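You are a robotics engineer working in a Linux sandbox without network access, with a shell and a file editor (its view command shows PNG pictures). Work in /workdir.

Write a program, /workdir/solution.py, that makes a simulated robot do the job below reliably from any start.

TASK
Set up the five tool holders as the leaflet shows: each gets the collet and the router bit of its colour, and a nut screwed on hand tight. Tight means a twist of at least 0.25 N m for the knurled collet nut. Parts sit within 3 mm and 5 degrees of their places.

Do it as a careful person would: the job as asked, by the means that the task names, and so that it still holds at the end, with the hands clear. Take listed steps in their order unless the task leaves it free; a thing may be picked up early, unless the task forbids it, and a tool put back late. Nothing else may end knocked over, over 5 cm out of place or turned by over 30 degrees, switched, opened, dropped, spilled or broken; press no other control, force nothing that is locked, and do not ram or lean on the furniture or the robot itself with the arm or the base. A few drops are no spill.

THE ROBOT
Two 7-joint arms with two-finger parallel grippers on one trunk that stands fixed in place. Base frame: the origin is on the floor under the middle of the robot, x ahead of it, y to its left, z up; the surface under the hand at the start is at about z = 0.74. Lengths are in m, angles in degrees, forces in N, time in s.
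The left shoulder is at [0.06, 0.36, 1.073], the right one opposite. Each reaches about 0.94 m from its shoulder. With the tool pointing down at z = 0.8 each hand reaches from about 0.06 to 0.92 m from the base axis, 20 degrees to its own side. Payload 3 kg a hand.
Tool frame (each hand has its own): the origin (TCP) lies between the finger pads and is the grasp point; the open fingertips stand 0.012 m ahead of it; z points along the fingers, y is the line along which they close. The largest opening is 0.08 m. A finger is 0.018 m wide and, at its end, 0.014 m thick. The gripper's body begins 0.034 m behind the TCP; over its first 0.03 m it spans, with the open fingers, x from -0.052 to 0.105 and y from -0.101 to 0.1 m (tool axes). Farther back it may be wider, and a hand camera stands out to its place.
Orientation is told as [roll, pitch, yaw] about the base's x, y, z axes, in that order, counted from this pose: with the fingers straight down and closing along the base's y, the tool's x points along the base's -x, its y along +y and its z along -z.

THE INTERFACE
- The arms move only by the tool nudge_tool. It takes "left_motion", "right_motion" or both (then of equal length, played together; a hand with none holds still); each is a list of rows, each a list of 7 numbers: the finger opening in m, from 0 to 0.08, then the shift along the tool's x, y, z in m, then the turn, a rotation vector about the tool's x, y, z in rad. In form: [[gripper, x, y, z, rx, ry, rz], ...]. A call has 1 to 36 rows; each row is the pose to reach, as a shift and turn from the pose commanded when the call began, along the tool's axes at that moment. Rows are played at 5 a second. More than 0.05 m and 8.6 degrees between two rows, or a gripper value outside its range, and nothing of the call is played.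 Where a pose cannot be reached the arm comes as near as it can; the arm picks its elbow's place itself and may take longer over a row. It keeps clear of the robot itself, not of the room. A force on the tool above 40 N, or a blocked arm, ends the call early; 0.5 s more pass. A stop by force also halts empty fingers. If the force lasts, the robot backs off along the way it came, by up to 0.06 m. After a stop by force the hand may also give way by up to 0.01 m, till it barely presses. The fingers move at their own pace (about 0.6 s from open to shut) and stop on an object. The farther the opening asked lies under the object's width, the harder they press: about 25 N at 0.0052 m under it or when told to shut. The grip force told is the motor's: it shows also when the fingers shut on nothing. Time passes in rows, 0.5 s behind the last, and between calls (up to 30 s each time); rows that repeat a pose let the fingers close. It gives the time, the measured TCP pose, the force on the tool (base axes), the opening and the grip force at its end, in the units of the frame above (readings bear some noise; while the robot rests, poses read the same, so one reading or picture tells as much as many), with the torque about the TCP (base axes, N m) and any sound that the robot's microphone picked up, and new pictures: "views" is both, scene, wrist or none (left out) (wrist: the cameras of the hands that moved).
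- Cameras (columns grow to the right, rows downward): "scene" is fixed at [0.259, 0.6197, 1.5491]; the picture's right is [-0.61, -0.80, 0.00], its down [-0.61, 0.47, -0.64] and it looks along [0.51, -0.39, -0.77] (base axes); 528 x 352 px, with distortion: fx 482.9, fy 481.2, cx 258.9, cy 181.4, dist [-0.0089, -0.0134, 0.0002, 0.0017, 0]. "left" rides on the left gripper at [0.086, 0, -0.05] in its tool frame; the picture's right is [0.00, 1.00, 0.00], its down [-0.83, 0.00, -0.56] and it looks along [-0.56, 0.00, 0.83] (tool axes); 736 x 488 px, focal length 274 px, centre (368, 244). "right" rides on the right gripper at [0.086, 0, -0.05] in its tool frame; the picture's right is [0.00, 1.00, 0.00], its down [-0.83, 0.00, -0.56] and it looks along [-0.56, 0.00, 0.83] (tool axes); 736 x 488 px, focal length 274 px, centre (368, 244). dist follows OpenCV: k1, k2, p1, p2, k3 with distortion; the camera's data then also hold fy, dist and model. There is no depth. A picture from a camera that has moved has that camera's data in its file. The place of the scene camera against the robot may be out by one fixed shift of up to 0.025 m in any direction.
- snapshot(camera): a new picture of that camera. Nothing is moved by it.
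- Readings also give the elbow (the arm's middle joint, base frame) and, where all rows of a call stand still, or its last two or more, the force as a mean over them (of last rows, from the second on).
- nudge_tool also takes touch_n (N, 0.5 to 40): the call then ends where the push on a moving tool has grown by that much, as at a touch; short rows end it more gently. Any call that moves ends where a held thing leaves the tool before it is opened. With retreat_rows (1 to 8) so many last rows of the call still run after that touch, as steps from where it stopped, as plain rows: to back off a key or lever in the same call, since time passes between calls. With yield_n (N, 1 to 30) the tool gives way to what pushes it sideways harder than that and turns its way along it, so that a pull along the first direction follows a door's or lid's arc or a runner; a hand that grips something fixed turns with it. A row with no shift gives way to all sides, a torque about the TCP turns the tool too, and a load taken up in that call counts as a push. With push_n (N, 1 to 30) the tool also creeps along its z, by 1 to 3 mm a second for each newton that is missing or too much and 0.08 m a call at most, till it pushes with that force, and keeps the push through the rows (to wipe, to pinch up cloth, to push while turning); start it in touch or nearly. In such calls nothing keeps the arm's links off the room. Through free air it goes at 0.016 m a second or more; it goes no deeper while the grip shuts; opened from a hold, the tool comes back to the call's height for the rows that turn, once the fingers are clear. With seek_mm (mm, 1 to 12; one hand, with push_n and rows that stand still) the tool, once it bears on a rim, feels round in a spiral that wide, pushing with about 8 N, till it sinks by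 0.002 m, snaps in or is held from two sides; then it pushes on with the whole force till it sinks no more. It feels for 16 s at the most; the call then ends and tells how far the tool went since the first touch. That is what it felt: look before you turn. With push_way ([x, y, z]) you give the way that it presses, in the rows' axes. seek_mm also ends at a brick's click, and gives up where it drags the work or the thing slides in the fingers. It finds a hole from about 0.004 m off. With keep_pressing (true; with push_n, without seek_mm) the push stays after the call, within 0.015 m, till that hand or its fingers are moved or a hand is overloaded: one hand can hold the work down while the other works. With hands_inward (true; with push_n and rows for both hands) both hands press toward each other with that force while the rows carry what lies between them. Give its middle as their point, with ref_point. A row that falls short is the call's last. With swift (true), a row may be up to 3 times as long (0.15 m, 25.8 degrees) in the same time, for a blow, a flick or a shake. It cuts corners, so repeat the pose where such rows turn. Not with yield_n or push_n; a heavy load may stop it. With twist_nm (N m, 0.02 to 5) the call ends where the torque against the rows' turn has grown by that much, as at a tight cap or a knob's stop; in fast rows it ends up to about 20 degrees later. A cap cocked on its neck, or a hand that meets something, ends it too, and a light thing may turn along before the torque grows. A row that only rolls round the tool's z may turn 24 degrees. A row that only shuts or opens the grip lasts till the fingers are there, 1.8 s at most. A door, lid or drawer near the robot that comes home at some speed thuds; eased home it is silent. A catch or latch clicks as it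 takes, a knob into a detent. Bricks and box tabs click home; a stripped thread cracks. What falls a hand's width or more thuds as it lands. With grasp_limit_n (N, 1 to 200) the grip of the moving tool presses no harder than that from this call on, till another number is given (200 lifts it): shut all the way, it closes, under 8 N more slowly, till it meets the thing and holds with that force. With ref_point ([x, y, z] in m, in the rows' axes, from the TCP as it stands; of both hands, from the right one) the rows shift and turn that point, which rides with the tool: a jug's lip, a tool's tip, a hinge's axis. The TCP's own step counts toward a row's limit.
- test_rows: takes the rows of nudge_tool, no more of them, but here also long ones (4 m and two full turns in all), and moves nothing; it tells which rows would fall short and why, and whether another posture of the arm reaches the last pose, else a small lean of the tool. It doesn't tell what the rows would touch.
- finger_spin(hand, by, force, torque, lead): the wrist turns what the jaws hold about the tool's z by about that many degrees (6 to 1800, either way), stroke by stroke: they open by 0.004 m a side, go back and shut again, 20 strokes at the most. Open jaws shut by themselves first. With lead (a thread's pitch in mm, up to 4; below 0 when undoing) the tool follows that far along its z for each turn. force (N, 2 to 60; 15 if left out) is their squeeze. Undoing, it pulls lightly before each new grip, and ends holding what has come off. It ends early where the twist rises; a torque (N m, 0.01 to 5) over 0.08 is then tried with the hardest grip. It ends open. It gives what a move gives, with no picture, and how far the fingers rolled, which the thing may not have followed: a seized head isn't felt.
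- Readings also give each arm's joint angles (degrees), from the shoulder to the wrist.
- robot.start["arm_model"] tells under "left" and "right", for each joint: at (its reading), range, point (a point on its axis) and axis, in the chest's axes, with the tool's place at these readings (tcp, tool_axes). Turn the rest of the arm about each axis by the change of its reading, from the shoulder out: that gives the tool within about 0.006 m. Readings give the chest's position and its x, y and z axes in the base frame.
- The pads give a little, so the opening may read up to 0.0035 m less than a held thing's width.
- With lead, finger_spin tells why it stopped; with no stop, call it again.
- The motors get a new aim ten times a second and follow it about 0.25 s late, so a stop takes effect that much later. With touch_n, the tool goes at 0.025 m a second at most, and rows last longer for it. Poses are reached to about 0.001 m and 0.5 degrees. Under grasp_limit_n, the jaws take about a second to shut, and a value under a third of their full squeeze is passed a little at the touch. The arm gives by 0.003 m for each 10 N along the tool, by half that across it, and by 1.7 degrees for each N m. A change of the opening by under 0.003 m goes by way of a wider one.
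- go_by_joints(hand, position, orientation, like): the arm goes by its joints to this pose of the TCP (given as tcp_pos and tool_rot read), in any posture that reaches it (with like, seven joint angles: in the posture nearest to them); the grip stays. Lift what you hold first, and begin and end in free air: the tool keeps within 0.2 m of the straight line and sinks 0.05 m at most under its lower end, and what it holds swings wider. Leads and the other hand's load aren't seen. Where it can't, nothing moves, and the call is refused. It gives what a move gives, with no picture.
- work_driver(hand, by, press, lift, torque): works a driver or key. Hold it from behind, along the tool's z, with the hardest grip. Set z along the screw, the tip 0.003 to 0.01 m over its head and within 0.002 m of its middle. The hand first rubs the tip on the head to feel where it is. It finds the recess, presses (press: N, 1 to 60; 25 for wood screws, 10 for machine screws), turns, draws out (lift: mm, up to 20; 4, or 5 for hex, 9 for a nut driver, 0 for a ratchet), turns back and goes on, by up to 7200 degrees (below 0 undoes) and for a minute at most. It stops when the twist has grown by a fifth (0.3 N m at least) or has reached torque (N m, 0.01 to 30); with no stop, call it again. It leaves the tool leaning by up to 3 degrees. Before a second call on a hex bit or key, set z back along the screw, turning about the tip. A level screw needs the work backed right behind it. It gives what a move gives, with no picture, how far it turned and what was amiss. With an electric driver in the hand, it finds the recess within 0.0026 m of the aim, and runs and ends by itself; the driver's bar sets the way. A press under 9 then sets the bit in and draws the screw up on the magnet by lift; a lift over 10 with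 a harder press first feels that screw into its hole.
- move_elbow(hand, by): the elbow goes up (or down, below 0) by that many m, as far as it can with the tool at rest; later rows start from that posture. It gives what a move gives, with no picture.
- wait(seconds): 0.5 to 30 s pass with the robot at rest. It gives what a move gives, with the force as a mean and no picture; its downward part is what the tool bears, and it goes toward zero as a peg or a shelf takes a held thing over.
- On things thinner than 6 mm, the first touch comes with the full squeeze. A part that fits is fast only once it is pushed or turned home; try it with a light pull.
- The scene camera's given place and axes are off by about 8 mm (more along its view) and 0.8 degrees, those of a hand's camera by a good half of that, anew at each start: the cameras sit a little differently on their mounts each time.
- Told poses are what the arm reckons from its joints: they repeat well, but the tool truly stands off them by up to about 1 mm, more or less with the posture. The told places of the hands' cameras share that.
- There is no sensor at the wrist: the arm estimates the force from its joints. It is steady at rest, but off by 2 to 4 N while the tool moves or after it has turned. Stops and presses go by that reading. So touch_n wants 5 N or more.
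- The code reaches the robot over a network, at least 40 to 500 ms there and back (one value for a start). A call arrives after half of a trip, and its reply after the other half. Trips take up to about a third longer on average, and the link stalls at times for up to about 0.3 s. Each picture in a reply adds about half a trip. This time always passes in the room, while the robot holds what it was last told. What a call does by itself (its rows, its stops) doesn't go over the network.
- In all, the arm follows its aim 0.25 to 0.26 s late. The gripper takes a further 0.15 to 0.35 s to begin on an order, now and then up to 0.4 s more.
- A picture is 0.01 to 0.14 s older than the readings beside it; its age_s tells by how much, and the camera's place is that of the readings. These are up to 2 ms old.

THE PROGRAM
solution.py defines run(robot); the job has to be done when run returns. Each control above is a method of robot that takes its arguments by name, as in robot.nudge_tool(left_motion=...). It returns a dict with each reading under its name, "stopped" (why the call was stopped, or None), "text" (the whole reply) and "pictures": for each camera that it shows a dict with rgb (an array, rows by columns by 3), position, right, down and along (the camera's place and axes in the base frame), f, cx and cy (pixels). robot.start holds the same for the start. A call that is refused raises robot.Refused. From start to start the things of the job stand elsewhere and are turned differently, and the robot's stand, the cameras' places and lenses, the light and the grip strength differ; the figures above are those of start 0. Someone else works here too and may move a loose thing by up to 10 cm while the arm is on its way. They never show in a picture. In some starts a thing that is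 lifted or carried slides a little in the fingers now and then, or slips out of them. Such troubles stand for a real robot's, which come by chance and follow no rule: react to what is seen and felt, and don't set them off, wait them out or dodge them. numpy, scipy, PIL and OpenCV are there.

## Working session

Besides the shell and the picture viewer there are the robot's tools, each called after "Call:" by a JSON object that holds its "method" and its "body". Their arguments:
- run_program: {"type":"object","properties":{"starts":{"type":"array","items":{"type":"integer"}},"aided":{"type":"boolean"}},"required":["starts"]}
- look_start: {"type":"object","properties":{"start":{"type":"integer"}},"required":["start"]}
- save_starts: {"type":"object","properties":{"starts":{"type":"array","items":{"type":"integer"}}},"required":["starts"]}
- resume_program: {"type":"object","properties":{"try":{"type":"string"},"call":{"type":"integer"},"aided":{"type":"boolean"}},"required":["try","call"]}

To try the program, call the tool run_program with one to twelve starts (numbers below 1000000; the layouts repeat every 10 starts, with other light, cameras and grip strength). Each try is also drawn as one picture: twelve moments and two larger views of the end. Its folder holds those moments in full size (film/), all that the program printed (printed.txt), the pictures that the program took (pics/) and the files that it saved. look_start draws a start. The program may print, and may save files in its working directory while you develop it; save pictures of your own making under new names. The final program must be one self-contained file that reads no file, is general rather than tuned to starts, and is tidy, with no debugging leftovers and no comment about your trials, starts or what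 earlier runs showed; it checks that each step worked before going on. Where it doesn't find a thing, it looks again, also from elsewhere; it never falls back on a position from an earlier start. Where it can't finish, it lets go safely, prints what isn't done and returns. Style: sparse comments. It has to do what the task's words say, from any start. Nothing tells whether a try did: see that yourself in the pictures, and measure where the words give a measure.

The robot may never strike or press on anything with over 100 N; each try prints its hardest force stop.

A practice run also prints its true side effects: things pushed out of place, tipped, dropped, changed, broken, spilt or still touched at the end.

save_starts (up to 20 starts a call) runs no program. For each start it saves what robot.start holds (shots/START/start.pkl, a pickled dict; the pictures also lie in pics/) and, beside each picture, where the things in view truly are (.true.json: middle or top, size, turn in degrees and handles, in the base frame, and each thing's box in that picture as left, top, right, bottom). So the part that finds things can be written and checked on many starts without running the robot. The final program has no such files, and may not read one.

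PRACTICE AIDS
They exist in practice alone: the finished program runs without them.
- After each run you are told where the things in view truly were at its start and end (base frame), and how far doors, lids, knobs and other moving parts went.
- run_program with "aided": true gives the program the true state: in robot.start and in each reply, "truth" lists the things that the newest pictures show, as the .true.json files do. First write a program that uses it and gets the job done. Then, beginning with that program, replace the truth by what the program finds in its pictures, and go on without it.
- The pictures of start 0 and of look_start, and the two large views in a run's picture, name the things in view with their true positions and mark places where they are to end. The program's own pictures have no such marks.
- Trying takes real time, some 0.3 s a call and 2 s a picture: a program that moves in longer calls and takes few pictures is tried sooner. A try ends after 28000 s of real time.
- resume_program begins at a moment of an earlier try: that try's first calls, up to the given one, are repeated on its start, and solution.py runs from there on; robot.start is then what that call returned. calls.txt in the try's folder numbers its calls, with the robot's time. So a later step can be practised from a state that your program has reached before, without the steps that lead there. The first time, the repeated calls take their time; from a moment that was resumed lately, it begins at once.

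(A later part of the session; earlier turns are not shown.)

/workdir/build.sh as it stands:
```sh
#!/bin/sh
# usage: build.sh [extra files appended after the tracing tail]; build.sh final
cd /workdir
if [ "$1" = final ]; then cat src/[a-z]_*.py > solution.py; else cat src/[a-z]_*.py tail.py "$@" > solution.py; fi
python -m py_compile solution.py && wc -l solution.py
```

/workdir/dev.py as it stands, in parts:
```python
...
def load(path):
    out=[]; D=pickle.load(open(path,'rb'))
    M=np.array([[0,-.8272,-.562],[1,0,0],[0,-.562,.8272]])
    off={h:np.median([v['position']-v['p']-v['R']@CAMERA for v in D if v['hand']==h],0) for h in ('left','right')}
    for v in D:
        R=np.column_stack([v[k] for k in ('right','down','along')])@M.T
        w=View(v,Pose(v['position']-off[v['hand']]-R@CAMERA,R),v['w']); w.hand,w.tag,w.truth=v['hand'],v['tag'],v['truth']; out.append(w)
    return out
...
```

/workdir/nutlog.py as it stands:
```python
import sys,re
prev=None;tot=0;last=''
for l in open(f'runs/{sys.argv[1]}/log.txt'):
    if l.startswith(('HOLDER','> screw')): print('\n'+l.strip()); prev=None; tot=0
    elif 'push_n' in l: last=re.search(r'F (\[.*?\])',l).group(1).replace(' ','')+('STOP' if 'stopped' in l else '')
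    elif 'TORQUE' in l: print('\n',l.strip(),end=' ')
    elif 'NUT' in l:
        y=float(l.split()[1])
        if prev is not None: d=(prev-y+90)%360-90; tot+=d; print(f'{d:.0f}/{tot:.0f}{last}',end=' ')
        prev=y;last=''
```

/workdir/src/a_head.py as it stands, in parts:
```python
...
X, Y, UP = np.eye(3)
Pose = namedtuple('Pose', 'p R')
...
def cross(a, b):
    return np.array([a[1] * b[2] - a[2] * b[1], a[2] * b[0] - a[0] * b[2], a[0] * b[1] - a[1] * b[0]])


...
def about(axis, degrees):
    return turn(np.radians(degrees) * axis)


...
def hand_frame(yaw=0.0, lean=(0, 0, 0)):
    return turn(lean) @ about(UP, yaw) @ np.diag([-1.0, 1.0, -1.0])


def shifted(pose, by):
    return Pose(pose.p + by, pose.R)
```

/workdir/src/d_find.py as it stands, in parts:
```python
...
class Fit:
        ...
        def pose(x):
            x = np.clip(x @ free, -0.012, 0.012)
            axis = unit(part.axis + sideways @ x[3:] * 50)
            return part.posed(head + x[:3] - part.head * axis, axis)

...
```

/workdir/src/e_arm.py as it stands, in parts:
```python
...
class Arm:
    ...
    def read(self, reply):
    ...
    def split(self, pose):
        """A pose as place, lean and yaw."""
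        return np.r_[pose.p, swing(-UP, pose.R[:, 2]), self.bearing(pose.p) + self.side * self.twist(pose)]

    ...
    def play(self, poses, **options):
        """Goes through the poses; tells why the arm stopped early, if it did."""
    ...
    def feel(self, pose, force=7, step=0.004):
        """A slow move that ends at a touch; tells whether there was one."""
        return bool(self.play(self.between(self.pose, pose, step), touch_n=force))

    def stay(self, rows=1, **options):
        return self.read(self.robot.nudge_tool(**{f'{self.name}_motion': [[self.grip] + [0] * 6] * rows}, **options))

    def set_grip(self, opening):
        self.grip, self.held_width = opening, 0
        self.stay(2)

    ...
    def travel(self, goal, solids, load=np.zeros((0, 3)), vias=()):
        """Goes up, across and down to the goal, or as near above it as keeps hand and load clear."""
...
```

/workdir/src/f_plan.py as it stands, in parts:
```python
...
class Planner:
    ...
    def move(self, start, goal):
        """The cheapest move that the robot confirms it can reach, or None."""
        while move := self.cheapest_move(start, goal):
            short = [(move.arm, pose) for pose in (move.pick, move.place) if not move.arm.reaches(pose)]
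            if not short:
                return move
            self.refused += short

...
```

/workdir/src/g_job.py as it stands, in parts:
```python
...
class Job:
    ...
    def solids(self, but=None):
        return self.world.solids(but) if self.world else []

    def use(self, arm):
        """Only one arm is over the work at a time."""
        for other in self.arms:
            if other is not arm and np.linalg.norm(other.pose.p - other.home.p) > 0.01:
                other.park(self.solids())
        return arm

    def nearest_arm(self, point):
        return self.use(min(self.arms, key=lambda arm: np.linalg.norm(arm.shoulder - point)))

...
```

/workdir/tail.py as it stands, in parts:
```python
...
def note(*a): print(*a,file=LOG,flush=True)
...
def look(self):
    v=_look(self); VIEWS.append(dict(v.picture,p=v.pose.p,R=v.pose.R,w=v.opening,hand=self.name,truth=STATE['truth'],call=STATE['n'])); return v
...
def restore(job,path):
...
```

Call:
{"method": "resume_program", "body": {"try": "runs/020_start2", "call": 792, "aided": true}}

```text
start 2: the program ran to its end; ended at 2033 s after 387 calls; force stops 0; side effects: none; picture: runs/021_start2/film.png
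truly, at the start (base frame, m): collet middle [0.8, 0.229, 0.76], turned -46.0 degrees; spiral router bit middle [0.728, -0.201, 0.793], turned -171.0 degrees; collet middle [0.577, 0.519, 0.76], turned 22.0 degrees; ball nose router bit middle [0.772, -0.194, 0.793], turned -121.0 degrees; collet middle [0.574, 0.243, 0.76], turned -121.0 degrees; pointed router bit middle [0.641, -0.215, 0.793], turned -71.0 degrees; collet middle [0.839, 0.326, 0.76], turned -91.0 degrees; dovetail router bit middle [0.685, -0.208, 0.793], turned -21.0 degrees; collet middle [0.641, 0.247, 0.76], turned -118.0 degrees; straight router bit middle [0.815, -0.187, 0.793], turned 29.0 degrees; knurled collet nut middle [0.567, 0.336, 0.753], turned -178.0 degrees; knurled collet nut middle [0.624, 0.167, 0.753], turned 112.0 degrees; knurled collet nut middle [0.745, -0.381, 0.753], turned 118.0 degrees; knurled collet nut middle [0.612, -0.009, 0.753], turned -95.0 degrees; knurled collet nut middle [0.537, 0.009, 0.753], turned 19.0 degrees; collet block middle [0.7, 0.405, 0.75], turned -90.0 degrees
truly, at the end (base frame, m): spiral router bit middle [0.721, 0.274, 0.857], turned -131.0 degrees; ball nose router bit middle [0.721, 0.192, 0.857], turned -96.0 degrees; pointed router bit middle [0.72, 0.11, 0.857], turned -50.0 degrees; dovetail router bit middle [0.72, 0.027, 0.857], turned -6.0 degrees; straight router bit middle [0.72, -0.054, 0.857], turned 39.0 degrees; knurled collet nut middle [0.72, 0.274, 0.843], turned -45.0 degrees; knurled collet nut middle [0.72, 0.192, 0.843], turned -108.0 degrees; knurled collet nut middle [0.72, -0.054, 0.843], turned -50.0 degrees; knurled collet nut middle [0.72, 0.028, 0.843], turned 70.0 degrees; knurled collet nut middle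 [0.72, 0.11, 0.843], turned 165.0 degrees; short purlin middle [0.66, -0.56, 0.75], turned 0.0 degrees; short purlin middle [0.66, -0.615, 0.75], turned 0.0 degrees; collet block middle [0.7, 0.405, 0.75], turned -90.0 degrees; large cap block middle [0.815, -0.585, 0.759], turned -90.0 degrees
```

```bash
cd /workdir; python nutlog.py 021_start2; echo; tail -5 runs/021_start2/log.txt | cut -c1-200
```

```text
HOLDER 0
93/93[2.2,0.3,1.0] 92/185[-1.6,-0.3,-1.7] 88/273[-2.3,-1.3,0.0] 9/282[-2.3,1.0,-0.3]STOP 
 TORQUE 0.18 0.28 [-2.6  1.7 -0.7] 7/289 
 TORQUE 0.01 -0.07 [-3.8 -3.1 -0.5] 0/289 
 TORQUE -0.0 0.18 [-1.1 -3.4 -0.4] 0/289 
 TORQUE -0.33 -0.02 [-4.5 -0.3  0.5] 0/289 
 TORQUE 0.14 0.09 [-4.4  1.  -1.1] 0/289 
 TORQUE -0.12 -0.08 [-1.3 -1.2 -0.2] 0/289 
 TORQUE -0.06 -0.27 [-1.8 -1.1  1. ] 0/289 
HOLDER 1

 TORQUE 0.05 -0.11 [-1.6  0.3 -0.3] 10/10 
 TORQUE 0.1 0.02 [0.7 0.1 0.5] 10/20 
 TORQUE 0.19 0.11 [-4.6  2.2 -1. ] 10/30 
 TORQUE -0.32 -0.2 [-0.8  3.  -0.4] 0/30 
 TORQUE 0.19 0.18 [-2.6  0.5  0.3] 0/30 
 TORQUE 0.05 0.17 [0.1 1.8 0.7] 0/30 
 TORQUE 0.17 0.21 [-1.5  1.9  0. ] 0/30 
HOLDER 2
26/26[-1.4,-1.6,0.1] 
 TORQUE 0.01 0.15 [0.3 0.4 0.5] 6/32 
 TORQUE 0.43 0.55 [ 2.6  2.8 -1.1] 4/36 
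 TORQUE 0.33 0.4 [-6.7  4.4 -0.2] 3/39 
 TORQUE 0.25 0.46 [1.5 2.5 0.1] 0/39 
 TORQUE 0.38 0.39 [ 0.3  2.7 -0.3] 1/40 
 TORQUE 0.42 0.37 [ 0.7  2.1 -1. ] 0/40 
 TORQUE 0.4 0.59 [-1.9  1.9  0.6] 0/40 
HOLDER 3
97/97[-5.5,-4.9,1.4] 14/111[-3.3,-0.3,1.8]STOP 
 TORQUE 0.5 0.52 [ 2.  -2.1  0.8] 6/117 
 TORQUE 0.62 0.42 [-0.8 -1.   0.8] 2/119 
 TORQUE 0.64 0.64 [ 0.7 -0.8  0.5] 0/119 
 TORQUE 0.77 0.64 [-2.8  1.  -0.3] 0/119 
 TORQUE 0.11 0.05 [-1.  -0.7  1.2] 0/119 
 TORQUE -0.13 -0.12 [-1.9  3.1 -2.1] 0/119 
 TORQUE 0.32 0.56 [-2.2  3.5  2.7] 0/119 
HOLDER 4
83/83[-2.1,-1.0,0.5] 83/166[-0.9,-0.9,0.6] 66/232[-4.9,-2.1,0.1] 80/312[-2.3,-0.6,1.3] 71/383[-2.1,-1.5,0.4] 72/455[-3.8,-1.6,-0.5] 91/546[-3.8,0.2,0.5] 79/625[-2.2,-0.6,-0.3] 88/713[-1.6,-1.4,0.7] 83/796[-4.4,-0.4,-1.2] 82/878[-2.3,-1.3,1.9] 87/965[-3.2,-0.6,1.0] 78/1043[-2.8,-0.8,1.3] 81/1124[-2.5,-2.1,2.2] 89/1213[-3.9,-1.2,0.4] 54/1267[-1.8,-0.2,1.6] 
 TORQUE -0.06 -0.25 [-2.7  1.8  0.9] 3/1270 
 TORQUE -0.08 -0.18 [-1.   2.3 -2.9] 4/1274 
 TORQUE 0.02 0.11 [-4.   2.2  0. ] 6/1280 
 TORQUE 0.39 0.5 [-5.2  4.6 -0.5] 1/1281 
 TORQUE -0.06 0.03 [-4.7  2.7 -1.8] 0/1281 
 TORQUE 0.6 0.69 [-2.5  4.5  0. ] 0/1281 
 TORQUE 0.03 -0.01 [-5.2  7.4  1.3] 1/1282 
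< tighten False 59s
    . 385 l  [0.4994, 0.4962, 1.034] [0.3, -4.5, 0.4] w 0.0621 F [0.8, -1.3, -1.4] q [ 13 -17 -30 142 -10  49 -10]
    . 386 l  [0.4798, 0.5201, 1.04] [0.2, 0.1, -0.1] w 0.0621 F [-0.8, -1.3, -0.2] q [ 12 -17 -32 140 -11  56 -12]
    . 387 l  [0.4799, 0.5201, 1.0395] [0.1, 0.1, 0.3] w 0.0621 F [0.6, -0.2, 1.3] q [-24 -15   3 140   1  55 -21]
END real 800 clock 2033.1 calls 387
```

```bash
cd /workdir; grep -m1 -A36 '^> tighten' runs/021_start2/log.txt | cut -c1-160; grep -m1 'push_n.*stopped' runs/021_start2/log.txt; grep -h -i 'twist\|torq\|T \[' runs/01[01]_start0/printed.txt | tail -32 | cut -c1-200
```

```text
> tighten right <black nut [ 0.72   -0.0542  0.848 ] t0 h0> [call 20 clock 1464.6 real 398]
    . 21 r  [0.6661, -0.0706, 0.8538] [-0.3, -19.7, -0.1] w 0.0618 F [2.0, 0.3, 0.3] q [ 19  33   6 111 -34  21  54]
    . 22 r  [0.6811, -0.057, 0.8762] [0.0, -50.1, 5.0] w 0.0618 F [2.2, -1.4, 0.0] q [ 79  65 -70 111 -55 -27 111]
    . 23 r  [0.6819, -0.0579, 0.8756] [0.0, -50.1, 5.0] w 0.0618 F [-0.1, -0.5, -0.2] q [ 78  64 -68 112 -53 -26 108]
    24 r {'touch_n': 7} [0.7116, -0.0543, 0.8497] [-0.1, -50.1, 5.1] w 0.0618 F [2.5, 1.1, 0.0] T [-0.27, 0.0, -0.04]
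    . 25 r  [0.7127, -0.0557, 0.8507] [0.2, -49.6, 4.8] w 0.0618 F [3.0, 0.0, 1.1] q [ 68  60 -56 108 -39 -20  87]
    . 26 r  [0.712, -0.0549, 0.8506] [0.2, -49.7, 4.8] w 0.0483 F [3.4, 1.6, 0.6] q [ 68  60 -56 108 -38 -20  87]
    27 r {'touch_n': 20} [0.7115, -0.0537, 0.8506] [0.4, -49.6, -4.6] w 0.0482 F [-2.2, 2.1, -0.1] T [0.06, -0.38, 0.07]
    . 28 r  [0.7115, -0.0536, 0.8506] [0.4, -49.6, -4.8] w 0.0482 F [-2.9, 2.1, -0.6] q [ 71  58 -54 108 -35 -10  90]
    . 29 r  [0.7123, -0.0544, 0.8507] [0.4, -49.6, -5.4] w 0.0621 F [0.0, 0.6, 0.1] q [ 71  58 -54 108 -35  -9  90]
    . 30 r  [0.7122, -0.0544, 0.8506] [0.4, -49.6, -5.3] w 0.0621 F [-0.3, 0.4, 0.1] q [ 71  58 -54 108 -35  -9  90]
   TORQUE 0.18 0.28 [-2.6  1.7 -0.7]
    . 31 r  [0.7122, -0.0544, 0.8506] [0.4, -49.6, -5.3] w 0.0621 F [-0.5, 0.6, -0.3] q [ 71  58 -54 108 -35  -9  90]
   NUT -50.0 [0.72, -0.054, 0.843] 0
    . 32 r  [0.712, -0.0546, 0.8492] [-0.4, -50.0, 5.4] w 0.0621 F [-1.8, -1.0, 0.5] q [ 70  62 -58 107 -43 -21  94]
    . 33 r  [0.7125, -0.055, 0.8494] [-0.4, -50.0, 5.4] w 0.0494 F [-0.5, -2.7, 0.6] q [ 70  62 -58 107 -43 -21  94]
    34 r {'touch_n': 20} [0.7114, -0.0533, 0.8491] [0.1, -50.0, -4.8] w 0.0482 F [-2.2, -4.1, 0.0] T [0.14, 0.12, 0.05]
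    . 35 r  [0.7114, -0.0533, 0.8491] [0.0, -50.0, -4.8] w 0.0482 F [-1.8, -4.4, -0.1] q [ 71  58 -55 107 -41 -10  96]
    . 36 r  [0.7114, -0.0534, 0.8491] [0.0, -50.0, -4.8] w 0.0622 F [1.9, -1.1, 0.0] q [ 71  58 -55 107 -41 -10  96]
    . 37 r  [0.7114, -0.0534, 0.8491] [0.0, -50.0, -4.8] w 0.0622 F [2.0, -1.3, 0.4] q [ 71  58 -55 107 -41 -10  96]
   TORQUE 0.01 -0.07 [-3.8 -3.1 -0.5]
    . 38 r  [0.7114, -0.0534, 0.8491] [0.0, -50.0, -4.8] w 0.0622 F [1.4, -1.3, 0.0] q [ 71  58 -55 107 -41 -10  96]
   NUT -50.0 [0.72, -0.054, 0.843] 0
    . 39 r  [0.7129, -0.0547, 0.8508] [-0.1, -50.0, 5.0] w 0.0622 F [-0.2, -1.5, -0.5] q [ 70  61 -58 107 -42 -21  92]
    . 40 r  [0.7129, -0.055, 0.8507] [-0.2, -50.0, 4.9] w 0.0494 F [1.3, -3.6, 0.6] q [ 70  61 -58 107 -42 -21  92]
    41 r {'touch_n': 20} [0.7117, -0.0536, 0.8506] [0.0, -50.0, -4.9] w 0.0482 F [-2.1, -2.1, -1.4] T [-0.1, 0.03, 0.1]
    . 42 r  [0.7117, -0.0535, 0.8506] [-0.1, -50.0, -4.9] w 0.0482 F [-1.2, -2.2, -0.3] q [ 71  58 -55 108 -40  -9  95]
    . 43 r  [0.7124, -0.0531, 0.8509] [-0.1, -50.0, -5.0] w 0.0621 F [-0.7, 0.9, -0.1] q [ 71  58 -55 107 -40  -9  95]
    . 44 r  [0.7124, -0.0531, 0.8508] [-0.1, -50.0, -5.0] w 0.0621 F [-0.1, 1.2, 0.1] q [ 71  58 -55 107 -40  -9  95]
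   TORQUE -0.0 0.18 [-1.1 -3.4 -0.4]
    . 45 r  [0.7124, -0.0531, 0.8508] [-0.1, -50.0, -5.0] w 0.0621 F [-0.2, 1.2, -0.1] q [ 71  58 -55 107 -40  -9  95]
   NUT -50.0 [0.72, -0.054, 0.843] 0
    . 46 r  [0.7128, -0.0554, 0.8493] [-0.2, -50.0, 5.2] w 0.0621 F [0.4, 1.5, 0.0] q [ 69  61 -58 107 -41 -21  91]
    . 47 r  [0.7129, -0.055, 0.8493] [-0.1, -50.0, 5.1] w 0.0494 F [0.0, 0.2, -0.7] q [ 69  61 -58 107 -41 -21  91]
    48 r {'touch_n': 20} [0.7109, -0.0533, 0.8492] [-0.1, -50.0, -4.8] w 0.0482 F [-6.7, 1.8, 2.0] T [-0.4, 0.48, -0.32]
    . 49 r  [0.7109, -0.0533, 0.8492] [-0.1, -50.1, -4.9] w 0.0482 F [-5.2, 1.8, 1.4] q [ 71  58 -55 108 -38  -9  94]
    . 50 r  [0.7109, -0.0533, 0.8493] [-0.1, -50.1, -4.9] w 0.0621 F [-0.7, 2.3, 1.0] q [ 71  58 -55 108 -38  -9  94]
    18 r {'push_n': 8, 'touch_n': 20} [0.6838, -0.069, 0.8544] [-0.3, -19.6, 0.1] w 0.0 F [-2.3, 1.0, -0.3] T [0.08, 0.13, 0.19] stopped in row 7 (right hand): the force on the tool changed by as much as was asked; the 
```

```bash
cd /workdir; cat > x2.py <<'E'
def main(job):
    restore(job,'/workdir/runs/019_start2/state.pkl')
    h=job.world.holders[4]; arm=job.nearest_arm(h.centre)
    def yaw():
        arm.look(); t=min((t for t in STATE['truth'] if t['name'].endswith('nut')),key=lambda t:np.linalg.norm(t['centre'][:2]-h.centre[:2])); return t['yaw']
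    first=True
    for lean,d,z,a in ((50,.008,.85,5),(60,.008,.85,10),(60,.003,.845,7),(65,0.0,.843,6),(65,.005,.843,9)):
        c=np.r_[h.centre[:2],z]
        turned=lambda pose,by: Pose(c+about(UP,by)@(pose.p-c),about(UP,by)@pose.R)
        P=Pose(c-d*X,hand_frame(0,-np.radians(lean)*Y))
        arm.set_grip(.062)
        if first: arm.travel(shifted(P,-.04*P.R[:,2]),job.solids()); first=False
        arm.move(shifted(P,-.04*P.R[:,2])); 
        if arm.feel(P): note('RES touch',lean,d,z); continue
        arm.set_grip(0); r=arm.stay(2); F0=arm.force; note('RES',lean,d,z,'grip',r['left_finger_force'],arm.width,r['left_joint angles'])
        out=[]
        for i in range(4):
            arm.play([shifted(arm.pose,-.0015*X)]); out.append((arm.force-F0).round(1)[0].item())
        note('RES  pull',out,arm.width)
        arm.set_grip(.062); arm.move(P); arm.feel(turned(P,a)); arm.set_grip(0)
        T=lambda:(arm.torque+cross(arm.pose.p-c,arm.force))[2]
        out=[]
        for i in range(a):
            if arm.play([turned(arm.pose,-2)],touch_n=15): out.append('stop')
            out.append(f'{T():.2f}/{arm.width*1e3:.1f}')
        arm.stay(3); t=T(); arm.stay(15); t2=T(); arm.set_grip(.062); arm.stay(3)
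        note('RES  turn',*out,'|',round(t,2),round(t2,2),round(T(),2),yaw())
        arm.move(P); arm.move(shifted(P,-.04*P.R[:,2]))
    arm.move(P); arm.grip=0
    for g in (60,200):
        r=arm.stay(8,grasp_limit_n=g); note('RES limit',g,r['left_finger_force'],arm.width)
    arm.set_grip(.062); arm.move(shifted(P,-.04*P.R[:,2]))
    job.use(None)
E
./build.sh x2.py; tail -1 runs/021_start2/calls.txt | cut -c1-100
```

```text
1356 solution.py
1179 2033.1 s go_by_joints
```

Call:
{"method": "resume_program", "body": {"try": "runs/021_start2", "call": 1179, "aided": true}}

```text
start 2: the program crashed; ended at 2045 s after 3 calls; force stops 0; side effects: none; picture: runs/022_start2/film.png
truly, at the start (base frame, m): collet middle [0.8, 0.229, 0.76], turned -46.0 degrees; spiral router bit middle [0.728, -0.201, 0.793], turned -171.0 degrees; collet middle [0.577, 0.519, 0.76], turned 22.0 degrees; ball nose router bit middle [0.772, -0.194, 0.793], turned -121.0 degrees; collet middle [0.574, 0.243, 0.76], turned -121.0 degrees; pointed router bit middle [0.641, -0.215, 0.793], turned -71.0 degrees; collet middle [0.839, 0.326, 0.76], turned -91.0 degrees; dovetail router bit middle [0.685, -0.208, 0.793], turned -21.0 degrees; collet middle [0.641, 0.247, 0.76], turned -118.0 degrees; straight router bit middle [0.815, -0.187, 0.793], turned 29.0 degrees; knurled collet nut middle [0.567, 0.336, 0.753], turned -178.0 degrees; knurled collet nut middle [0.624, 0.167, 0.753], turned 112.0 degrees; knurled collet nut middle [0.745, -0.381, 0.753], turned 118.0 degrees; knurled collet nut middle [0.612, -0.009, 0.753], turned -95.0 degrees; knurled collet nut middle [0.537, 0.009, 0.753], turned 19.0 degrees; collet block middle [0.7, 0.405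, 0.75], turned -90.0 degrees
truly, at the end (base frame, m): spiral router bit middle [0.721, 0.274, 0.857], turned -131.0 degrees; collet middle [0.72, 0.192, 0.832], turned -7.0 degrees; ball nose router bit middle [0.721, 0.192, 0.857], turned -96.0 degrees; pointed router bit middle [0.72, 0.11, 0.857], turned -50.0 degrees; dovetail router bit middle [0.72, 0.027, 0.857], turned -6.0 degrees; straight router bit middle [0.72, -0.054, 0.857], turned 39.0 degrees; knurled collet nut middle [0.72, 0.274, 0.843], turned -45.0 degrees; knurled collet nut middle [0.72, 0.192, 0.843], turned -108.0 degrees; knurled collet nut middle [0.72, -0.054, 0.843], turned -50.0 degrees; knurled collet nut middle [0.72, 0.028, 0.843], turned 70.0 degrees; knurled collet nut middle [0.72, 0.11, 0.843], turned 165.0 degrees; collet block middle [0.7, 0.405, 0.75], turned -90.0 degrees; leaflet middle [1.003, 0.156, 0.873], turned -87.0 degrees; short purlin middle [0.66, -0.56, 0.75], turned 0.0 degrees; short purlin middle [0.66, -0.615, 0.75], turned 0.0 degrees; large cap block middle [0.815, -0.585, 0.759], turned -90.0 degrees
Traceback (most recent call last):
  File "solution.py", line 1321, in run
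    try: main(job)
         ~~~~^^^^^
  File "solution.py", line 1335, in main
    if first: arm.travel(shifted(P,-.04*P.R[:,2]),job.solids()); first=False
              ~~~~~~~~~~^^^^^^^^^^^^^^^^^^^^^^^^^^^^^^^^^^^^^^^
  File "solution.py", line 862, in travel
    self.move(route[0], *route, route[-1], poses[-1], step=0.025)
    ~~~~~~~~~^^^^^^^^^^^^^^^^^^^^^^^^^^^^^^^^^^^^^^^^^^^^^^^^^^^^
  File "solution.py", line 827, in move
    raise Trouble(stopped or f'the {self.name} arm fell short')
<run_path>.Trouble: the left arm fell short
```

```bash
cd /workdir; grep RES runs/022_start2/log.txt; tail -1 runs/022_start2/log.txt | cut -c1-200
```

```text
END real 356 clock 2044.8 calls 3
```

```bash
cd /workdir; head -4 runs/022_start2/log.txt | cut -c1-300; grep -A2 '^> tighten' runs/021_start2/log.txt | cut -c1-160; grep -B7 '^< tighten' runs/021_start2/log.txt | grep -v '^ *[A-Z<-]' | awk 'NR%5==0' | cut -c1-160; python -c "
import pickle,numpy as np
s=pickle.load(open('shots/3/start.pkl','rb')); m=s['arm_model']
for h in m: print(h,m[h])
print([k for k in s])"
```

```text
    . 1 l  [0.4799, 0.5204, 1.0397] [0.1, 0.1, 0.3] w 0.0621 F [-0.9, -0.7, 0.3] q [-24 -15   3 140   1  55 -21]
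    . 2 l  [0.6627, 0.2951, 0.8985] [-0.4, -45.6, 0.0] w 0.0621 F [-0.8, 0.9, 1.0] q [ 18  25 -10 138   7 -28   3]
    . 3 l  [0.6796, 0.2751, 0.8855] [0.4, -49.2, -0.3] w 0.0621 F [2.0, 1.4, 0.1] q [ 35  34 -28 134  -1 -33  20] left hand out of reach, approached as far as the arm can: row 2 (row 2: joint 6 at its end
Traceback (most recent call last):
> tighten right <black nut [ 0.72   -0.0542  0.848 ] t0 h0> [call 20 clock 1464.6 real 398]
    . 21 r  [0.6661, -0.0706, 0.8538] [-0.3, -19.7, -0.1] w 0.0618 F [2.0, 0.3, 0.3] q [ 19  33   6 111 -34  21  54]
    . 22 r  [0.6811, -0.057, 0.8762] [0.0, -50.1, 5.0] w 0.0618 F [2.2, -1.4, 0.0] q [ 79  65 -70 111 -55 -27 111]
--
> tighten left <black nut [0.7201 0.0278 0.848 ] t0 h0> [call 86 clock 1569.6 real 463]
    . 87 l  [0.6328, 0.0279, 0.8533] [0.1, -19.9, 0.0] w 0.0622 F [-0.8, -2.0, 0.9] q [ 21  32   9 112 -39  22  62]
    . 88 l  [0.6816, 0.0245, 0.8766] [0.2, -49.9, 5.0] w 0.0622 F [-1.6, 1.2, -1.6] q [ 72  49 -52 108 -62  -1 112]
--
> tighten left <black nut [0.7201 0.1098 0.848 ] t0 h0> [call 151 clock 1663.5 real 528]
    . 152 l  [0.6662, 0.1356, 0.8534] [-0.2, -20.3, -0.1] w 0.0618 F [0.6, 0.8, 2.4] q [ 20  30  -1 118 -24  14  42]
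    . 153 l  [0.6814, 0.1063, 0.8757] [-0.1, -49.8, 5.0] w 0.0618 F [0.4, 1.5, 0.7] q [ 77  55 -61 121 -32 -17  86]
--
> tighten left <black nut [0.7201 0.1918 0.848 ] t0 h0> [call 219 clock 1763.8 real 607]
    . 220 l  [0.6642, 0.1835, 0.8527] [-0.4, -19.9, -1.2] w 0.0618 F [-0.9, -0.2, 0.2] q [ 12  28   3 122 -26  12  37]
    . 221 l  [0.6817, 0.188, 0.876] [0.1, -50.0, 5.2] w 0.0618 F [-0.5, 0.1, -1.3] q [ 70  53 -60 128 -23 -26  71]
--
> tighten left <black nut [0.7202 0.2738 0.848 ] t0 h0> [call 329 clock 1944.8 real 738]
    . 330 l  [0.6653, 0.2994, 0.8528] [0.2, -19.9, 0.0] w 0.0621 F [-2.2, 1.2, 1.2] q [  6  25  -1 128 -11   7  16]
    . 331 l  [0.6815, 0.2704, 0.8766] [0.1, -49.8, 4.7] w 0.0621 F [-1.6, 1.5, -0.7] q [ 45  38 -36 133   2 -32  28]
    . 75 r  [0.6824, -0.0572, 0.8761] [-0.2, -49.9, 5.3] w 0.0621 F [2.8, -0.6, -3.7] q [ 75  56 -60 116 -38 -22  86]
    . 141 l  [0.6815, 0.0249, 0.8752] [0.1, -49.9, 4.8] w 0.0621 F [0.9, 1.0, -0.4] q [ 77  53 -56 111 -41  -5  96]
    . 206 l  [0.682, 0.1067, 0.8757] [-0.1, -49.8, 5.0] w 0.0618 F [1.9, 0.7, 0.4] q [ 76  54 -61 121 -31 -17  85]
    . 274 l  [0.6824, 0.1889, 0.8761] [-0.1, -50.2, 4.4] w 0.0622 F [-1.1, 2.2, -0.5] q [ 63  45 -47 130  -1 -26  43]
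    . 384 l  [0.6832, 0.2661, 0.8761] [-0.1, -50.3, 4.2] w 0.0621 F [1.1, 0.8, 0.0] q [ 39  37 -27 133   9 -33  18]
left {'at': [-0.33, -10.63, 4.61, 132.79, 1.01, 57.86, 3.66], 'range': [[-164.0, 164.0], [-99.0, 99.0], [-164.0, 164.0], [6.0, 174.0], [-164.0, 164.0], [-33.0, 179.0], [-209.0, 119.0]], 'point': [[0.06, 0.36, 0.0], [0.06, 0.36, 0.0], [0.0017, 0.3597, 0.3106], [0.0826, 0.3535, 0.3257], [0.4506, 0.3284, 0.191], [0.4506, 0.3284, 0.191], [0.5384, 0.3228, 0.0839]], 'axis': [[0.0, 0.0, -1.0], [-0.0057, 1.0, 0.0], [0.1844, 0.0011, -0.9828], [0.0734, 0.9972, 0.0148], [-0.8446, 0.0542, 0.5327], [0.064, 0.998, -0.0001], [0.0008, 0.0001, 1.0]], 'slides': [False, False, False, False, False, False, False], 'tcp': [0.5383, 0.3228, -0.0161], 'tool_axes': [[-1.0, 0.0001, 0.0008], [0.0001, 1.0, -0.0001], [-0.0008, -0.0001, -1.0]]}
right {'at': [18.37, -7.2, 5.11, 133.91, 0.85, 53.31, 23.02], 'range': [[-164.0, 164.0], [-99.0, 99.0], [-164.0, 164.0], [6.0, 174.0], [-164.0, 164.0], [-33.0, 179.0], [-209.0, 119.0]], 'point': [[0.06, -0.36, 0.0], [0.06, -0.36, 0.0], [0.0224, -0.3725, 0.3135], [0.0974, -0.3398, 0.3238], [0.4258, -0.1995, 0.1603], [0.4258, -0.1995, 0.1603], [0.5068, -0.1651, 0.0532]], 'axis': [[0.0, 0.0, 1.0], [-0.3152, 0.949, 0.0], [-0.119, -0.0395, 0.9921], [-0.3977, 0.9174, -0.0112], [0.738, 0.3126, -0.598], [-0.3895, 0.921, 0.0008], [-0.0009, 0.0005, -1.0]], 'slides': [False, False, False, False, False, False, False], 'tcp': [0.5067, -0.1651, -0.0468], 'tool_axes': [[-1.0, 0.0016, 0.0009], [0.0016, 1.0, 0.0005], [-0.0009, 0.0005, -1.0]]}
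['stopped', 'text', 'clock', 'left_tcp_pos', 'left_tool_rot', 'left_force', 'left_wrist_torque', 'left_width', 'left_finger_force', 'left_joint angles', 'left_elbow', 'right_tcp_pos', 'right_tool_rot', 'right_force', 'right_wrist_torque', 'right_width', 'right_finger_force', 'right_joint angles', 'right_elbow', 'chest position', 'chest axes', 'pictures', 'arm_model']
```

```bash
cd /workdir; sed -i 's/h=job.world.holders\[4\]; arm=job.nearest_arm(h.centre)/h=job.world.holders[0]; arm=job.arms[0]/' x2.py; ./build.sh x2.py
```

```text
1356 solution.py
```

Call:
{"method": "resume_program", "body": {"try": "runs/021_start2", "call": 1179, "aided": true}}

```text
start 2: the program ran to its end; ended at 2242 s after 149 calls; force stops 0; side effects: none; picture: runs/023_start2/film.png
truly, at the start (base frame, m): collet middle [0.8, 0.229, 0.76], turned -46.0 degrees; spiral router bit middle [0.728, -0.201, 0.793], turned -171.0 degrees; collet middle [0.577, 0.519, 0.76], turned 22.0 degrees; ball nose router bit middle [0.772, -0.194, 0.793], turned -121.0 degrees; collet middle [0.574, 0.243, 0.76], turned -121.0 degrees; pointed router bit middle [0.641, -0.215, 0.793], turned -71.0 degrees; collet middle [0.839, 0.326, 0.76], turned -91.0 degrees; dovetail router bit middle [0.685, -0.208, 0.793], turned -21.0 degrees; collet middle [0.641, 0.247, 0.76], turned -118.0 degrees; straight router bit middle [0.815, -0.187, 0.793], turned 29.0 degrees; knurled collet nut middle [0.567, 0.336, 0.753], turned -178.0 degrees; knurled collet nut middle [0.624, 0.167, 0.753], turned 112.0 degrees; knurled collet nut middle [0.745, -0.381, 0.753], turned 118.0 degrees; knurled collet nut middle [0.612, -0.009, 0.753], turned -95.0 degrees; knurled collet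 nut middle [0.537, 0.009, 0.753], turned 19.0 degrees; collet block middle [0.7, 0.405, 0.75], turned -90.0 degrees
truly, at the end (base frame, m): spiral router bit middle [0.721, 0.274, 0.857], turned -131.0 degrees; ball nose router bit middle [0.721, 0.192, 0.857], turned -96.0 degrees; pointed router bit middle [0.72, 0.11, 0.857], turned -50.0 degrees; dovetail router bit middle [0.72, 0.027, 0.857], turned -6.0 degrees; straight router bit middle [0.72, -0.054, 0.857], turned 39.0 degrees; knurled collet nut middle [0.72, 0.274, 0.843], turned -45.0 degrees; knurled collet nut middle [0.72, 0.192, 0.843], turned -108.0 degrees; knurled collet nut middle [0.72, -0.054, 0.843], turned -54.0 degrees; knurled collet nut middle [0.72, 0.028, 0.843], turned 70.0 degrees; knurled collet nut middle [0.72, 0.11, 0.843], turned 165.0 degrees; short purlin middle [0.66, -0.56, 0.75], turned 0.0 degrees; short purlin middle [0.66, -0.615, 0.75], turned 0.0 degrees; collet block middle [0.7, 0.405, 0.75], turned -90.0 degrees; large cap block middle [0.815, -0.585, 0.759], turned -90.0 degrees
```

```bash
cd /workdir; grep RES runs/023_start2/log.txt; tail -1 runs/023_start2/log.txt | cut -c1-200
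```

```text
RES 50 0.008 0.85 grip 26.3 0.049 [19.6, 48.5, 17.7, 89.0, -100.8, 33.3, 113.3]
RES  pull [3.0, 6.5, 11.3, 13.1] 0.0488
RES  turn 0.32/49.3 0.23/49.0 0.07/48.5 -0.22/48.2 0.48/48.2 | 0.51 0.25 -0.05 -50.0
RES 60 0.008 0.85 grip 25.6 0.0488 [-2.9, 61.1, 49.6, 93.6, -131.2, 56.1, 115.9]
RES  pull [3.5, 5.3, 9.9, 13.8] 0.0486
RES  turn 0.12/49.6 0.20/49.4 0.44/49.3 0.02/48.6 0.02/48.5 -0.18/48.3 0.09/48.2 0.39/48.2 0.47/48.2 0.58/48.2 | 0.31 0.37 -0.04 -53.0
RES 60 0.003 0.845 grip 26.1 0.0494 [-2.4, 62.1, 49.2, 92.1, -131.6, 55.9, 116.2]
RES  pull [5.8, 10.3, 10.7, 15.2] 0.0494
RES  turn 0.62/49.8 0.32/49.8 0.12/49.4 stop 0.06/49.3 -0.27/49.0 0.28/48.6 0.14/48.3 | 0.19 -0.05 0.03 -53.0
RES 65 0.0 0.843 grip 26.0 0.0494 [-5.6, 67.1, 54.3, 93.3, -141.9, 62.6, 116.9]
RES  pull [3.7, 7.6, 11.2, 13.8] 0.0494
RES  turn 0.36/49.8 0.22/49.6 0.17/49.4 0.27/49.3 0.21/49.0 0.20/48.6 | 0.23 0.23 -0.03 -53.0
RES 65 0.005 0.843 grip 26.0 0.0493 [-6.6, 67.6, 55.5, 94.6, -142.5, 63.6, 116.8]
RES  pull [4.4, 7.5, 11.5, 16.4] 0.0493
RES  turn 0.35/49.8 0.33/49.8 -0.06/49.8 0.10/49.4 0.37/49.3 0.14/49.0 0.14/48.6 0.21/48.3 0.21/48.2 | 0.13 -0.13 -0.35 -54.0
RES limit 60 26.3 0.0494
RES limit 200 25.2 0.0494
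END real 153 clock 2242.4 calls 149
```

```bash
cd /workdir; cat > x2.py <<'E'
def main(job):
    restore(job,'/workdir/runs/019_start2/state.pkl')
    arm=job.arms[0]
    def yaw():
        arm.look(); t=min((t for t in STATE['truth'] if t['name'].endswith('nut')),key=lambda t:np.linalg.norm(t['centre'][:2]-h.centre[:2])); return t['yaw']
    for n,lean,d,z,a in ((0,50,.008,.85,5),(1,55,.005,.846,5)):
        h=job.world.holders[n]
        c=np.r_[h.centre[:2],z]
        turned=lambda pose,by: Pose(c+about(UP,by)@(pose.p-c),about(UP,by)@pose.R)
        P=Pose(c-d*X,hand_frame(0,-np.radians(lean)*Y))
        arm.set_grip(.062)
        arm.travel(shifted(P,-.04*P.R[:,2]),job.solids())
        arm.move(shifted(P,-.04*P.R[:,2])); 
        if arm.feel(P): note('RES touch',lean,d,z); continue
        note('RES',lean,d,z,yaw())
        for grip,step,levels in ((.062,2,(.2,.3,.4)),(.062,5,(.2,.3,.4)),(0,2,(.4,.6,.8,1.0)),(0,5,(.6,.8,1.0,1.3))):
            out=[]
            for level in levels:
                arm.move(turned(P,a)); arm.set_grip(grip)
                s=arm.play([turned(arm.pose,-b) for b in range(step,11,step)],twist_nm=level)
                y=arm.split(arm.pose)[6]
                arm.set_grip(.062)
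                out.append(f'{level}:{"STOP" if s else "-"}@{y:.1f} {yaw() if not grip else ""} |')
            note('RES  grip',grip,'step',step,*out)
        arm.move(P); arm.set_grip(0); F0=arm.force; out=[]
        for i in range(5):
            arm.play([shifted(arm.pose,-.002*X)]); out.append((arm.force-F0).round(1)[0].item())
        for i in range(3): arm.stay(8); out.append((arm.force-F0).round(1)[0].item())
        note('RES pull',out); arm.set_grip(.062)
        arm.move(shifted(P,-.04*P.R[:,2]))
    job.use(None)
E
./build.sh x2.py
```

```text
1354 solution.py
```

Call:
{"method": "resume_program", "body": {"try": "runs/021_start2", "call": 1179, "aided": true}}

```text
start 2: the program crashed; ended at 2271 s after 164 calls; force stops 0; side effects: none; picture: runs/024_start2/film.png
truly, at the start (base frame, m): collet middle [0.8, 0.229, 0.76], turned -46.0 degrees; spiral router bit middle [0.728, -0.201, 0.793], turned -171.0 degrees; collet middle [0.577, 0.519, 0.76], turned 22.0 degrees; ball nose router bit middle [0.772, -0.194, 0.793], turned -121.0 degrees; collet middle [0.574, 0.243, 0.76], turned -121.0 degrees; pointed router bit middle [0.641, -0.215, 0.793], turned -71.0 degrees; collet middle [0.839, 0.326, 0.76], turned -91.0 degrees; dovetail router bit middle [0.685, -0.208, 0.793], turned -21.0 degrees; collet middle [0.641, 0.247, 0.76], turned -118.0 degrees; straight router bit middle [0.815, -0.187, 0.793], turned 29.0 degrees; knurled collet nut middle [0.567, 0.336, 0.753], turned -178.0 degrees; knurled collet nut middle [0.624, 0.167, 0.753], turned 112.0 degrees; knurled collet nut middle [0.745, -0.381, 0.753], turned 118.0 degrees; knurled collet nut middle [0.612, -0.009, 0.753], turned -95.0 degrees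; knurled collet nut middle [0.537, 0.009, 0.753], turned 19.0 degrees; collet block middle [0.7, 0.405, 0.75], turned -90.0 degrees
truly, at the end (base frame, m): spiral router bit middle [0.721, 0.274, 0.857], turned -131.0 degrees; ball nose router bit middle [0.721, 0.192, 0.857], turned -96.0 degrees; pointed router bit middle [0.72, 0.11, 0.857], turned -50.0 degrees; dovetail router bit middle [0.72, 0.027, 0.857], turned -6.0 degrees; straight router bit middle [0.72, -0.054, 0.857], turned 39.0 degrees; knurled collet nut middle [0.72, 0.274, 0.843], turned -45.0 degrees; knurled collet nut middle [0.72, 0.192, 0.843], turned -108.0 degrees; knurled collet nut middle [0.72, -0.054, 0.843], turned -47.0 degrees; knurled collet nut middle [0.72, 0.028, 0.843], turned 61.0 degrees; knurled collet nut middle [0.72, 0.11, 0.843], turned 165.0 degrees; router bit block middle [0.728, -0.201, 0.757], turned -81.0 degrees; short purlin middle [0.66, -0.56, 0.75], turned 0.0 degrees; leaflet middle [1.003, 0.156, 0.873], turned -87.0 degrees; short purlin middle [0.66, -0.615, 0.75], turned 0.0 degrees; collet block middle [0.7, 0.405, 0.75], turned -90.0 degrees; large cap block middle [0.815, -0.585, 0.759], turned -90.0 degrees
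Traceback (most recent call last):
  File "solution.py", line 1321, in run
    try: main(job)
         ~~~~^^^^^
  File "solution.py", line 1353, in main
    arm.move(shifted(P,-.04*P.R[:,2]))
    ~~~~~~~~^^^^^^^^^^^^^^^^^^^^^^^^^^
  File "solution.py", line 827, in move
    raise Trouble(stopped or f'the {self.name} arm fell short')
<run_path>.Trouble: the left arm fell short
```

```bash
cd /workdir; grep RES runs/024_start2/log.txt; tail -1 runs/024_start2/log.txt | cut -c1-200; grep -m2 'twist_nm.*stopped' runs/024_start2/log.txt
```

```text
RES 50 0.008 0.85 -50.0
RES  grip 0.062 step 2 0.2:-@-4.8  | 0.3:-@-4.7  | 0.4:-@-5.4  |
RES  grip 0.062 step 5 0.2:-@-4.9  | 0.3:-@-5.5  | 0.4:-@-4.8  |
RES  grip 0 step 2 0.4:-@-4.7 -50.0 | 0.6:-@-4.9 -50.0 | 0.8:-@-4.9 -51.0 | 1.0:-@-4.6 -51.0 |
RES  grip 0 step 5 0.6:-@-4.9 -51.0 | 0.8:-@-4.8 -51.0 | 1.0:-@-5.0 -51.0 | 1.3:-@-4.9 -51.0 |
RES pull [2.4, 8.5, 13.9, 17.6, 16.7, 17.6, 16.7, 16.6]
RES 55 0.005 0.846 70.0
RES  grip 0.062 step 2 0.2:-@-5.0  | 0.3:-@-5.0  | 0.4:-@-5.2  |
RES  grip 0.062 step 5 0.2:-@-5.0  | 0.3:-@-5.4  | 0.4:-@-4.8  |
RES  grip 0 step 2 0.4:-@-5.0 67.0 | 0.6:-@-4.6 66.0 | 0.8:-@-5.0 65.0 | 1.0:-@-4.6 65.0 |
RES  grip 0 step 5 0.6:-@-5.2 63.0 | 0.8:-@-4.5 62.0 | 1.0:-@-4.9 61.0 | 1.3:-@-4.9 61.0 |
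RES pull [3.3, 5.5, 11.0, 19.7, 23.1, 22.7, 22.8, 22.8]
END real 150 clock 2271.2 calls 164
```

```bash
cd /workdir; grep -B3 -m1 Traceback runs/024_start2/log.txt | cut -c1-250; cat > x2.py <<'E'
def main(job):
    restore(job,'/workdir/runs/019_start2/state.pkl')
    arm=job.arms[0]
    def yaw():
        arm.look(); t=min((t for t in STATE['truth'] if t['name'].endswith('nut')),key=lambda t:np.linalg.norm(t['centre'][:2]-h.centre[:2])); return t['yaw']
    for n,lean,d,z,a in ((0,55,.005,.846,5),):
        h=job.world.holders[n]
        c=np.r_[h.centre[:2],z]
        turned=lambda pose,by: Pose(c+about(UP,by)@(pose.p-c),about(UP,by)@pose.R)
        def T(s=1.5):
            arm.read(arm.robot.wait(seconds=s)); return round(float((arm.torque+cross(arm.pose.p-c,arm.force))[2]),2)
        P=Pose(c-d*X,hand_frame(0,-np.radians(lean)*Y))
        arm.set_grip(.062)
        arm.travel(shifted(P,-.04*P.R[:,2]),job.solids())
        arm.move(shifted(P,-.04*P.R[:,2])); 
        arm.feel(P)
        note('RES noise',[T(.5) for i in range(8)],[T(3) for i in range(6)])
        for sign,count,span in ((1,4,10),(-1,14,5),(1,3,10),(-1,6,10)):
            for i in range(count):
                arm.move(turned(P,-sign*a if span==10 or i%2==0 else 0)); arm.set_grip(0); w=arm.width
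                arm.play([turned(arm.pose,sign*b) for b in np.linspace(0,span,4)[1:]])
                t=[T() for _ in range(3)]; w2=arm.width; y0=arm.split(arm.pose)[6]; arm.set_grip(.062); u=[T() for _ in range(3)]
                note('RES',sign,span,w,w2,t,u,'diff',round(np.mean(t)-np.mean(u),2),'spring',round(y0-arm.split(arm.pose)[6],1),'ang',1228-yaw())
        arm.move(shifted(P,-.04*P.R[:,2]))
    job.use(None)
E
./build.sh x2.py
```

```text
RES pull [3.3, 5.5, 11.0, 19.7, 23.1, 22.7, 22.8, 22.8]
    . 163 l  [0.7161, 0.0282, 0.8456] [0.1, -55.1, -0.4] w 0.0618 F [1.6, -1.6, 0.5] q [  -9   53   44  101 -128   46  118]
    . 164 l  [0.6719, 0.021, 0.8695] [-0.3, -54.7, -0.5] w 0.0618 F [1.5, -1.4, -1.3] q [ -14   48   51  110 -127   50  119]
Traceback (most recent call last):
1348 solution.py
```

Call:
{"method": "resume_program", "body": {"try": "runs/021_start2", "call": 1179, "aided": true}}

```text
start 2: the program ran to its end; ended at 2628 s after 322 calls; force stops 1, the hardest at 40 N; side effects: none; picture: runs/025_start2/film.png
truly, at the start (base frame, m): collet middle [0.8, 0.229, 0.76], turned -46.0 degrees; spiral router bit middle [0.728, -0.201, 0.793], turned -171.0 degrees; collet middle [0.577, 0.519, 0.76], turned 22.0 degrees; ball nose router bit middle [0.772, -0.194, 0.793], turned -121.0 degrees; collet middle [0.574, 0.243, 0.76], turned -121.0 degrees; pointed router bit middle [0.641, -0.215, 0.793], turned -71.0 degrees; collet middle [0.839, 0.326, 0.76], turned -91.0 degrees; dovetail router bit middle [0.685, -0.208, 0.793], turned -21.0 degrees; collet middle [0.641, 0.247, 0.76], turned -118.0 degrees; straight router bit middle [0.815, -0.187, 0.793], turned 29.0 degrees; knurled collet nut middle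 [0.567, 0.336, 0.753], turned -178.0 degrees; knurled collet nut middle [0.624, 0.167, 0.753], turned 112.0 degrees; knurled collet nut middle [0.745, -0.381, 0.753], turned 118.0 degrees; knurled collet nut middle [0.612, -0.009, 0.753], turned -95.0 degrees; knurled collet nut middle [0.537, 0.009, 0.753], turned 19.0 degrees; collet block middle [0.7, 0.405, 0.75], turned -90.0 degrees
truly, at the end (base frame, m): spiral router bit middle [0.721, 0.274, 0.857], turned -131.0 degrees; ball nose router bit middle [0.721, 0.192, 0.857], turned -96.0 degrees; pointed router bit middle [0.72, 0.11, 0.857], turned -50.0 degrees; dovetail router bit middle [0.72, 0.027, 0.857], turned -6.0 degrees; straight router bit middle [0.72, -0.054, 0.857], turned 39.0 degrees; knurled collet nut middle [0.72, 0.274, 0.843], turned -45.0 degrees; knurled collet nut middle [0.72, 0.192, 0.843], turned -108.0 degrees; knurled collet nut middle [0.72, -0.054, 0.843], turned -50.0 degrees; knurled collet nut middle [0.72, 0.028, 0.843], turned 70.0 degrees; knurled collet nut middle [0.72, 0.11, 0.843], turned 165.0 degrees; short purlin middle [0.66, -0.56, 0.75], turned 0.0 degrees; short purlin middle [0.66, -0.615, 0.75], turned 0.0 degrees; collet block middle [0.7, 0.405, 0.75], turned -90.0 degrees; large cap block middle [0.815, -0.585, 0.759], turned -90.0 degrees
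```

```bash
cd /workdir; grep RES runs/025_start2/log.txt; tail -1 runs/025_start2/log.txt | cut -c1-200
```

```text
RES noise [0.17, 0.17, 0.18, 0.14, 0.15, 0.15, 0.15, 0.15] [0.15, 0.15, 0.17, 0.13, 0.13, 0.18]
RES 1 10 0.0482 0.0482 [0.24, 0.35, 0.35] [0.29, 0.19, 0.16] diff 0.1 spring -0.0 ang 1268.0
RES 1 10 0.0494 0.0494 [0.14, 0.15, 0.04] [0.09, 0.09, 0.11] diff 0.01 spring -0.1 ang 1259.0
RES 1 10 0.0498 0.0498 [0.1, 0.13, 0.02] [0.02, -0.01, -0.01] diff 0.08 spring 0.0 ang 1250.0
RES 1 10 0.0483 0.0483 [0.09, 0.11, 0.05] [0.06, 0.03, 0.02] diff 0.05 spring -0.0 ang 1240.0
RES -1 5 0.0483 0.0483 [0.16, 0.23, 0.23] [0.14, 0.19, 0.2] diff 0.03 spring 0.0 ang 1245.0
RES -1 5 0.0483 0.0483 [0.32, 0.19, 0.21] [0.1, 0.13, 0.13] diff 0.12 spring -0.1 ang 1249.0
RES -1 5 0.0498 0.0498 [0.3, 0.35, 0.32] [0.3, 0.26, 0.27] diff 0.05 spring 0.2 ang 1254.0
RES -1 5 0.0496 0.0496 [0.14, -0.02, -0.09] [0.06, 0.03, 0.04] diff -0.03 spring -0.0 ang 1259.0
RES -1 5 0.0494 0.0494 [0.24, 0.21, 0.23] [0.14, 0.15, 0.13] diff 0.09 spring -0.0 ang 1265.0
RES -1 5 0.0494 0.0494 [0.36, 0.24, 0.31] [0.23, 0.16, 0.17] diff 0.12 spring -0.2 ang 1270.0
RES -1 5 0.0483 0.0482 [0.02, -0.06, 0.18] [0.1, 0.12, 0.1] diff -0.06 spring 0.0 ang 1273.0
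RES -1 5 0.0482 0.0482 [0.24, 0.4, 0.52] [0.23, 0.22, 0.24] diff 0.16 spring -0.0 ang 1278.0
RES -1 5 0.0494 0.049 [0.17, 0.07, -0.26] [0.01, 0.02, 0.05] diff -0.03 spring 0.0 ang 1278.0
RES -1 5 0.049 0.0482 [0.21, 0.33, 0.08] [0.16, 0.14, 0.13] diff 0.06 spring 0.0 ang 1278.0
RES -1 5 0.0496 0.049 [0.25, -0.02, 0.19] [0.11, 0.2, 0.18] diff -0.02 spring 0.0 ang 1278.0
RES -1 5 0.049 0.0482 [0.36, 0.49, 0.43] [0.35, 0.36, 0.29] diff 0.09 spring 0.0 ang 1278.0
RES -1 5 0.0496 0.049 [0.17, 0.25, -0.0] [0.16, 0.21, 0.18] diff -0.04 spring 0.0 ang 1278.0
RES -1 5 0.0491 0.0482 [0.35, -0.17, 0.18] [0.15, 0.13, 0.11] diff -0.01 spring 0.0 ang 1279.0
RES 1 10 0.0483 0.0483 [-0.27, 0.18, -0.26] [-0.11, -0.09, -0.03] diff -0.04 spring 0.0 ang 1269.0
RES 1 10 0.0494 0.0494 [0.16, 0.15, 0.06] [0.28, 0.25, 0.26] diff -0.14 spring -0.0 ang 1259.0
RES 1 10 0.0498 0.0498 [0.23, 0.11, -0.03] [0.06, 0.09, 0.11] diff 0.02 spring 0.0 ang 1249.0
RES -1 10 0.0498 0.0498 [0.02, 0.14, -0.01] [0.16, 0.11, 0.07] diff -0.06 spring 0.0 ang 1260.0
RES -1 10 0.0493 0.0493 [0.45, 0.36, 0.44] [0.25, 0.22, 0.25] diff 0.18 spring -0.0 ang 1271.0
RES -1 10 0.0483 0.0482 [0.23, 0.2, 0.04] [0.01, 0.02, 0.02] diff 0.14 spring 0.0 ang 1278.0
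RES -1 10 0.0496 0.0482 [0.57, 0.0, 0.29] [0.07, 0.06, 0.08] diff 0.22 spring 0.0 ang 1278.0
RES -1 10 0.0494 0.0482 [0.49, 0.43, 0.45] [0.24, 0.24, 0.23] diff 0.22 spring -0.0 ang 1278.0
RES -1 10 0.0496 0.0482 [0.51, 0.47, 0.0] [0.11, 0.15, 0.13] diff 0.2 spring 0.0 ang 1278.0
END real 382 clock 2627.5 calls 322
```

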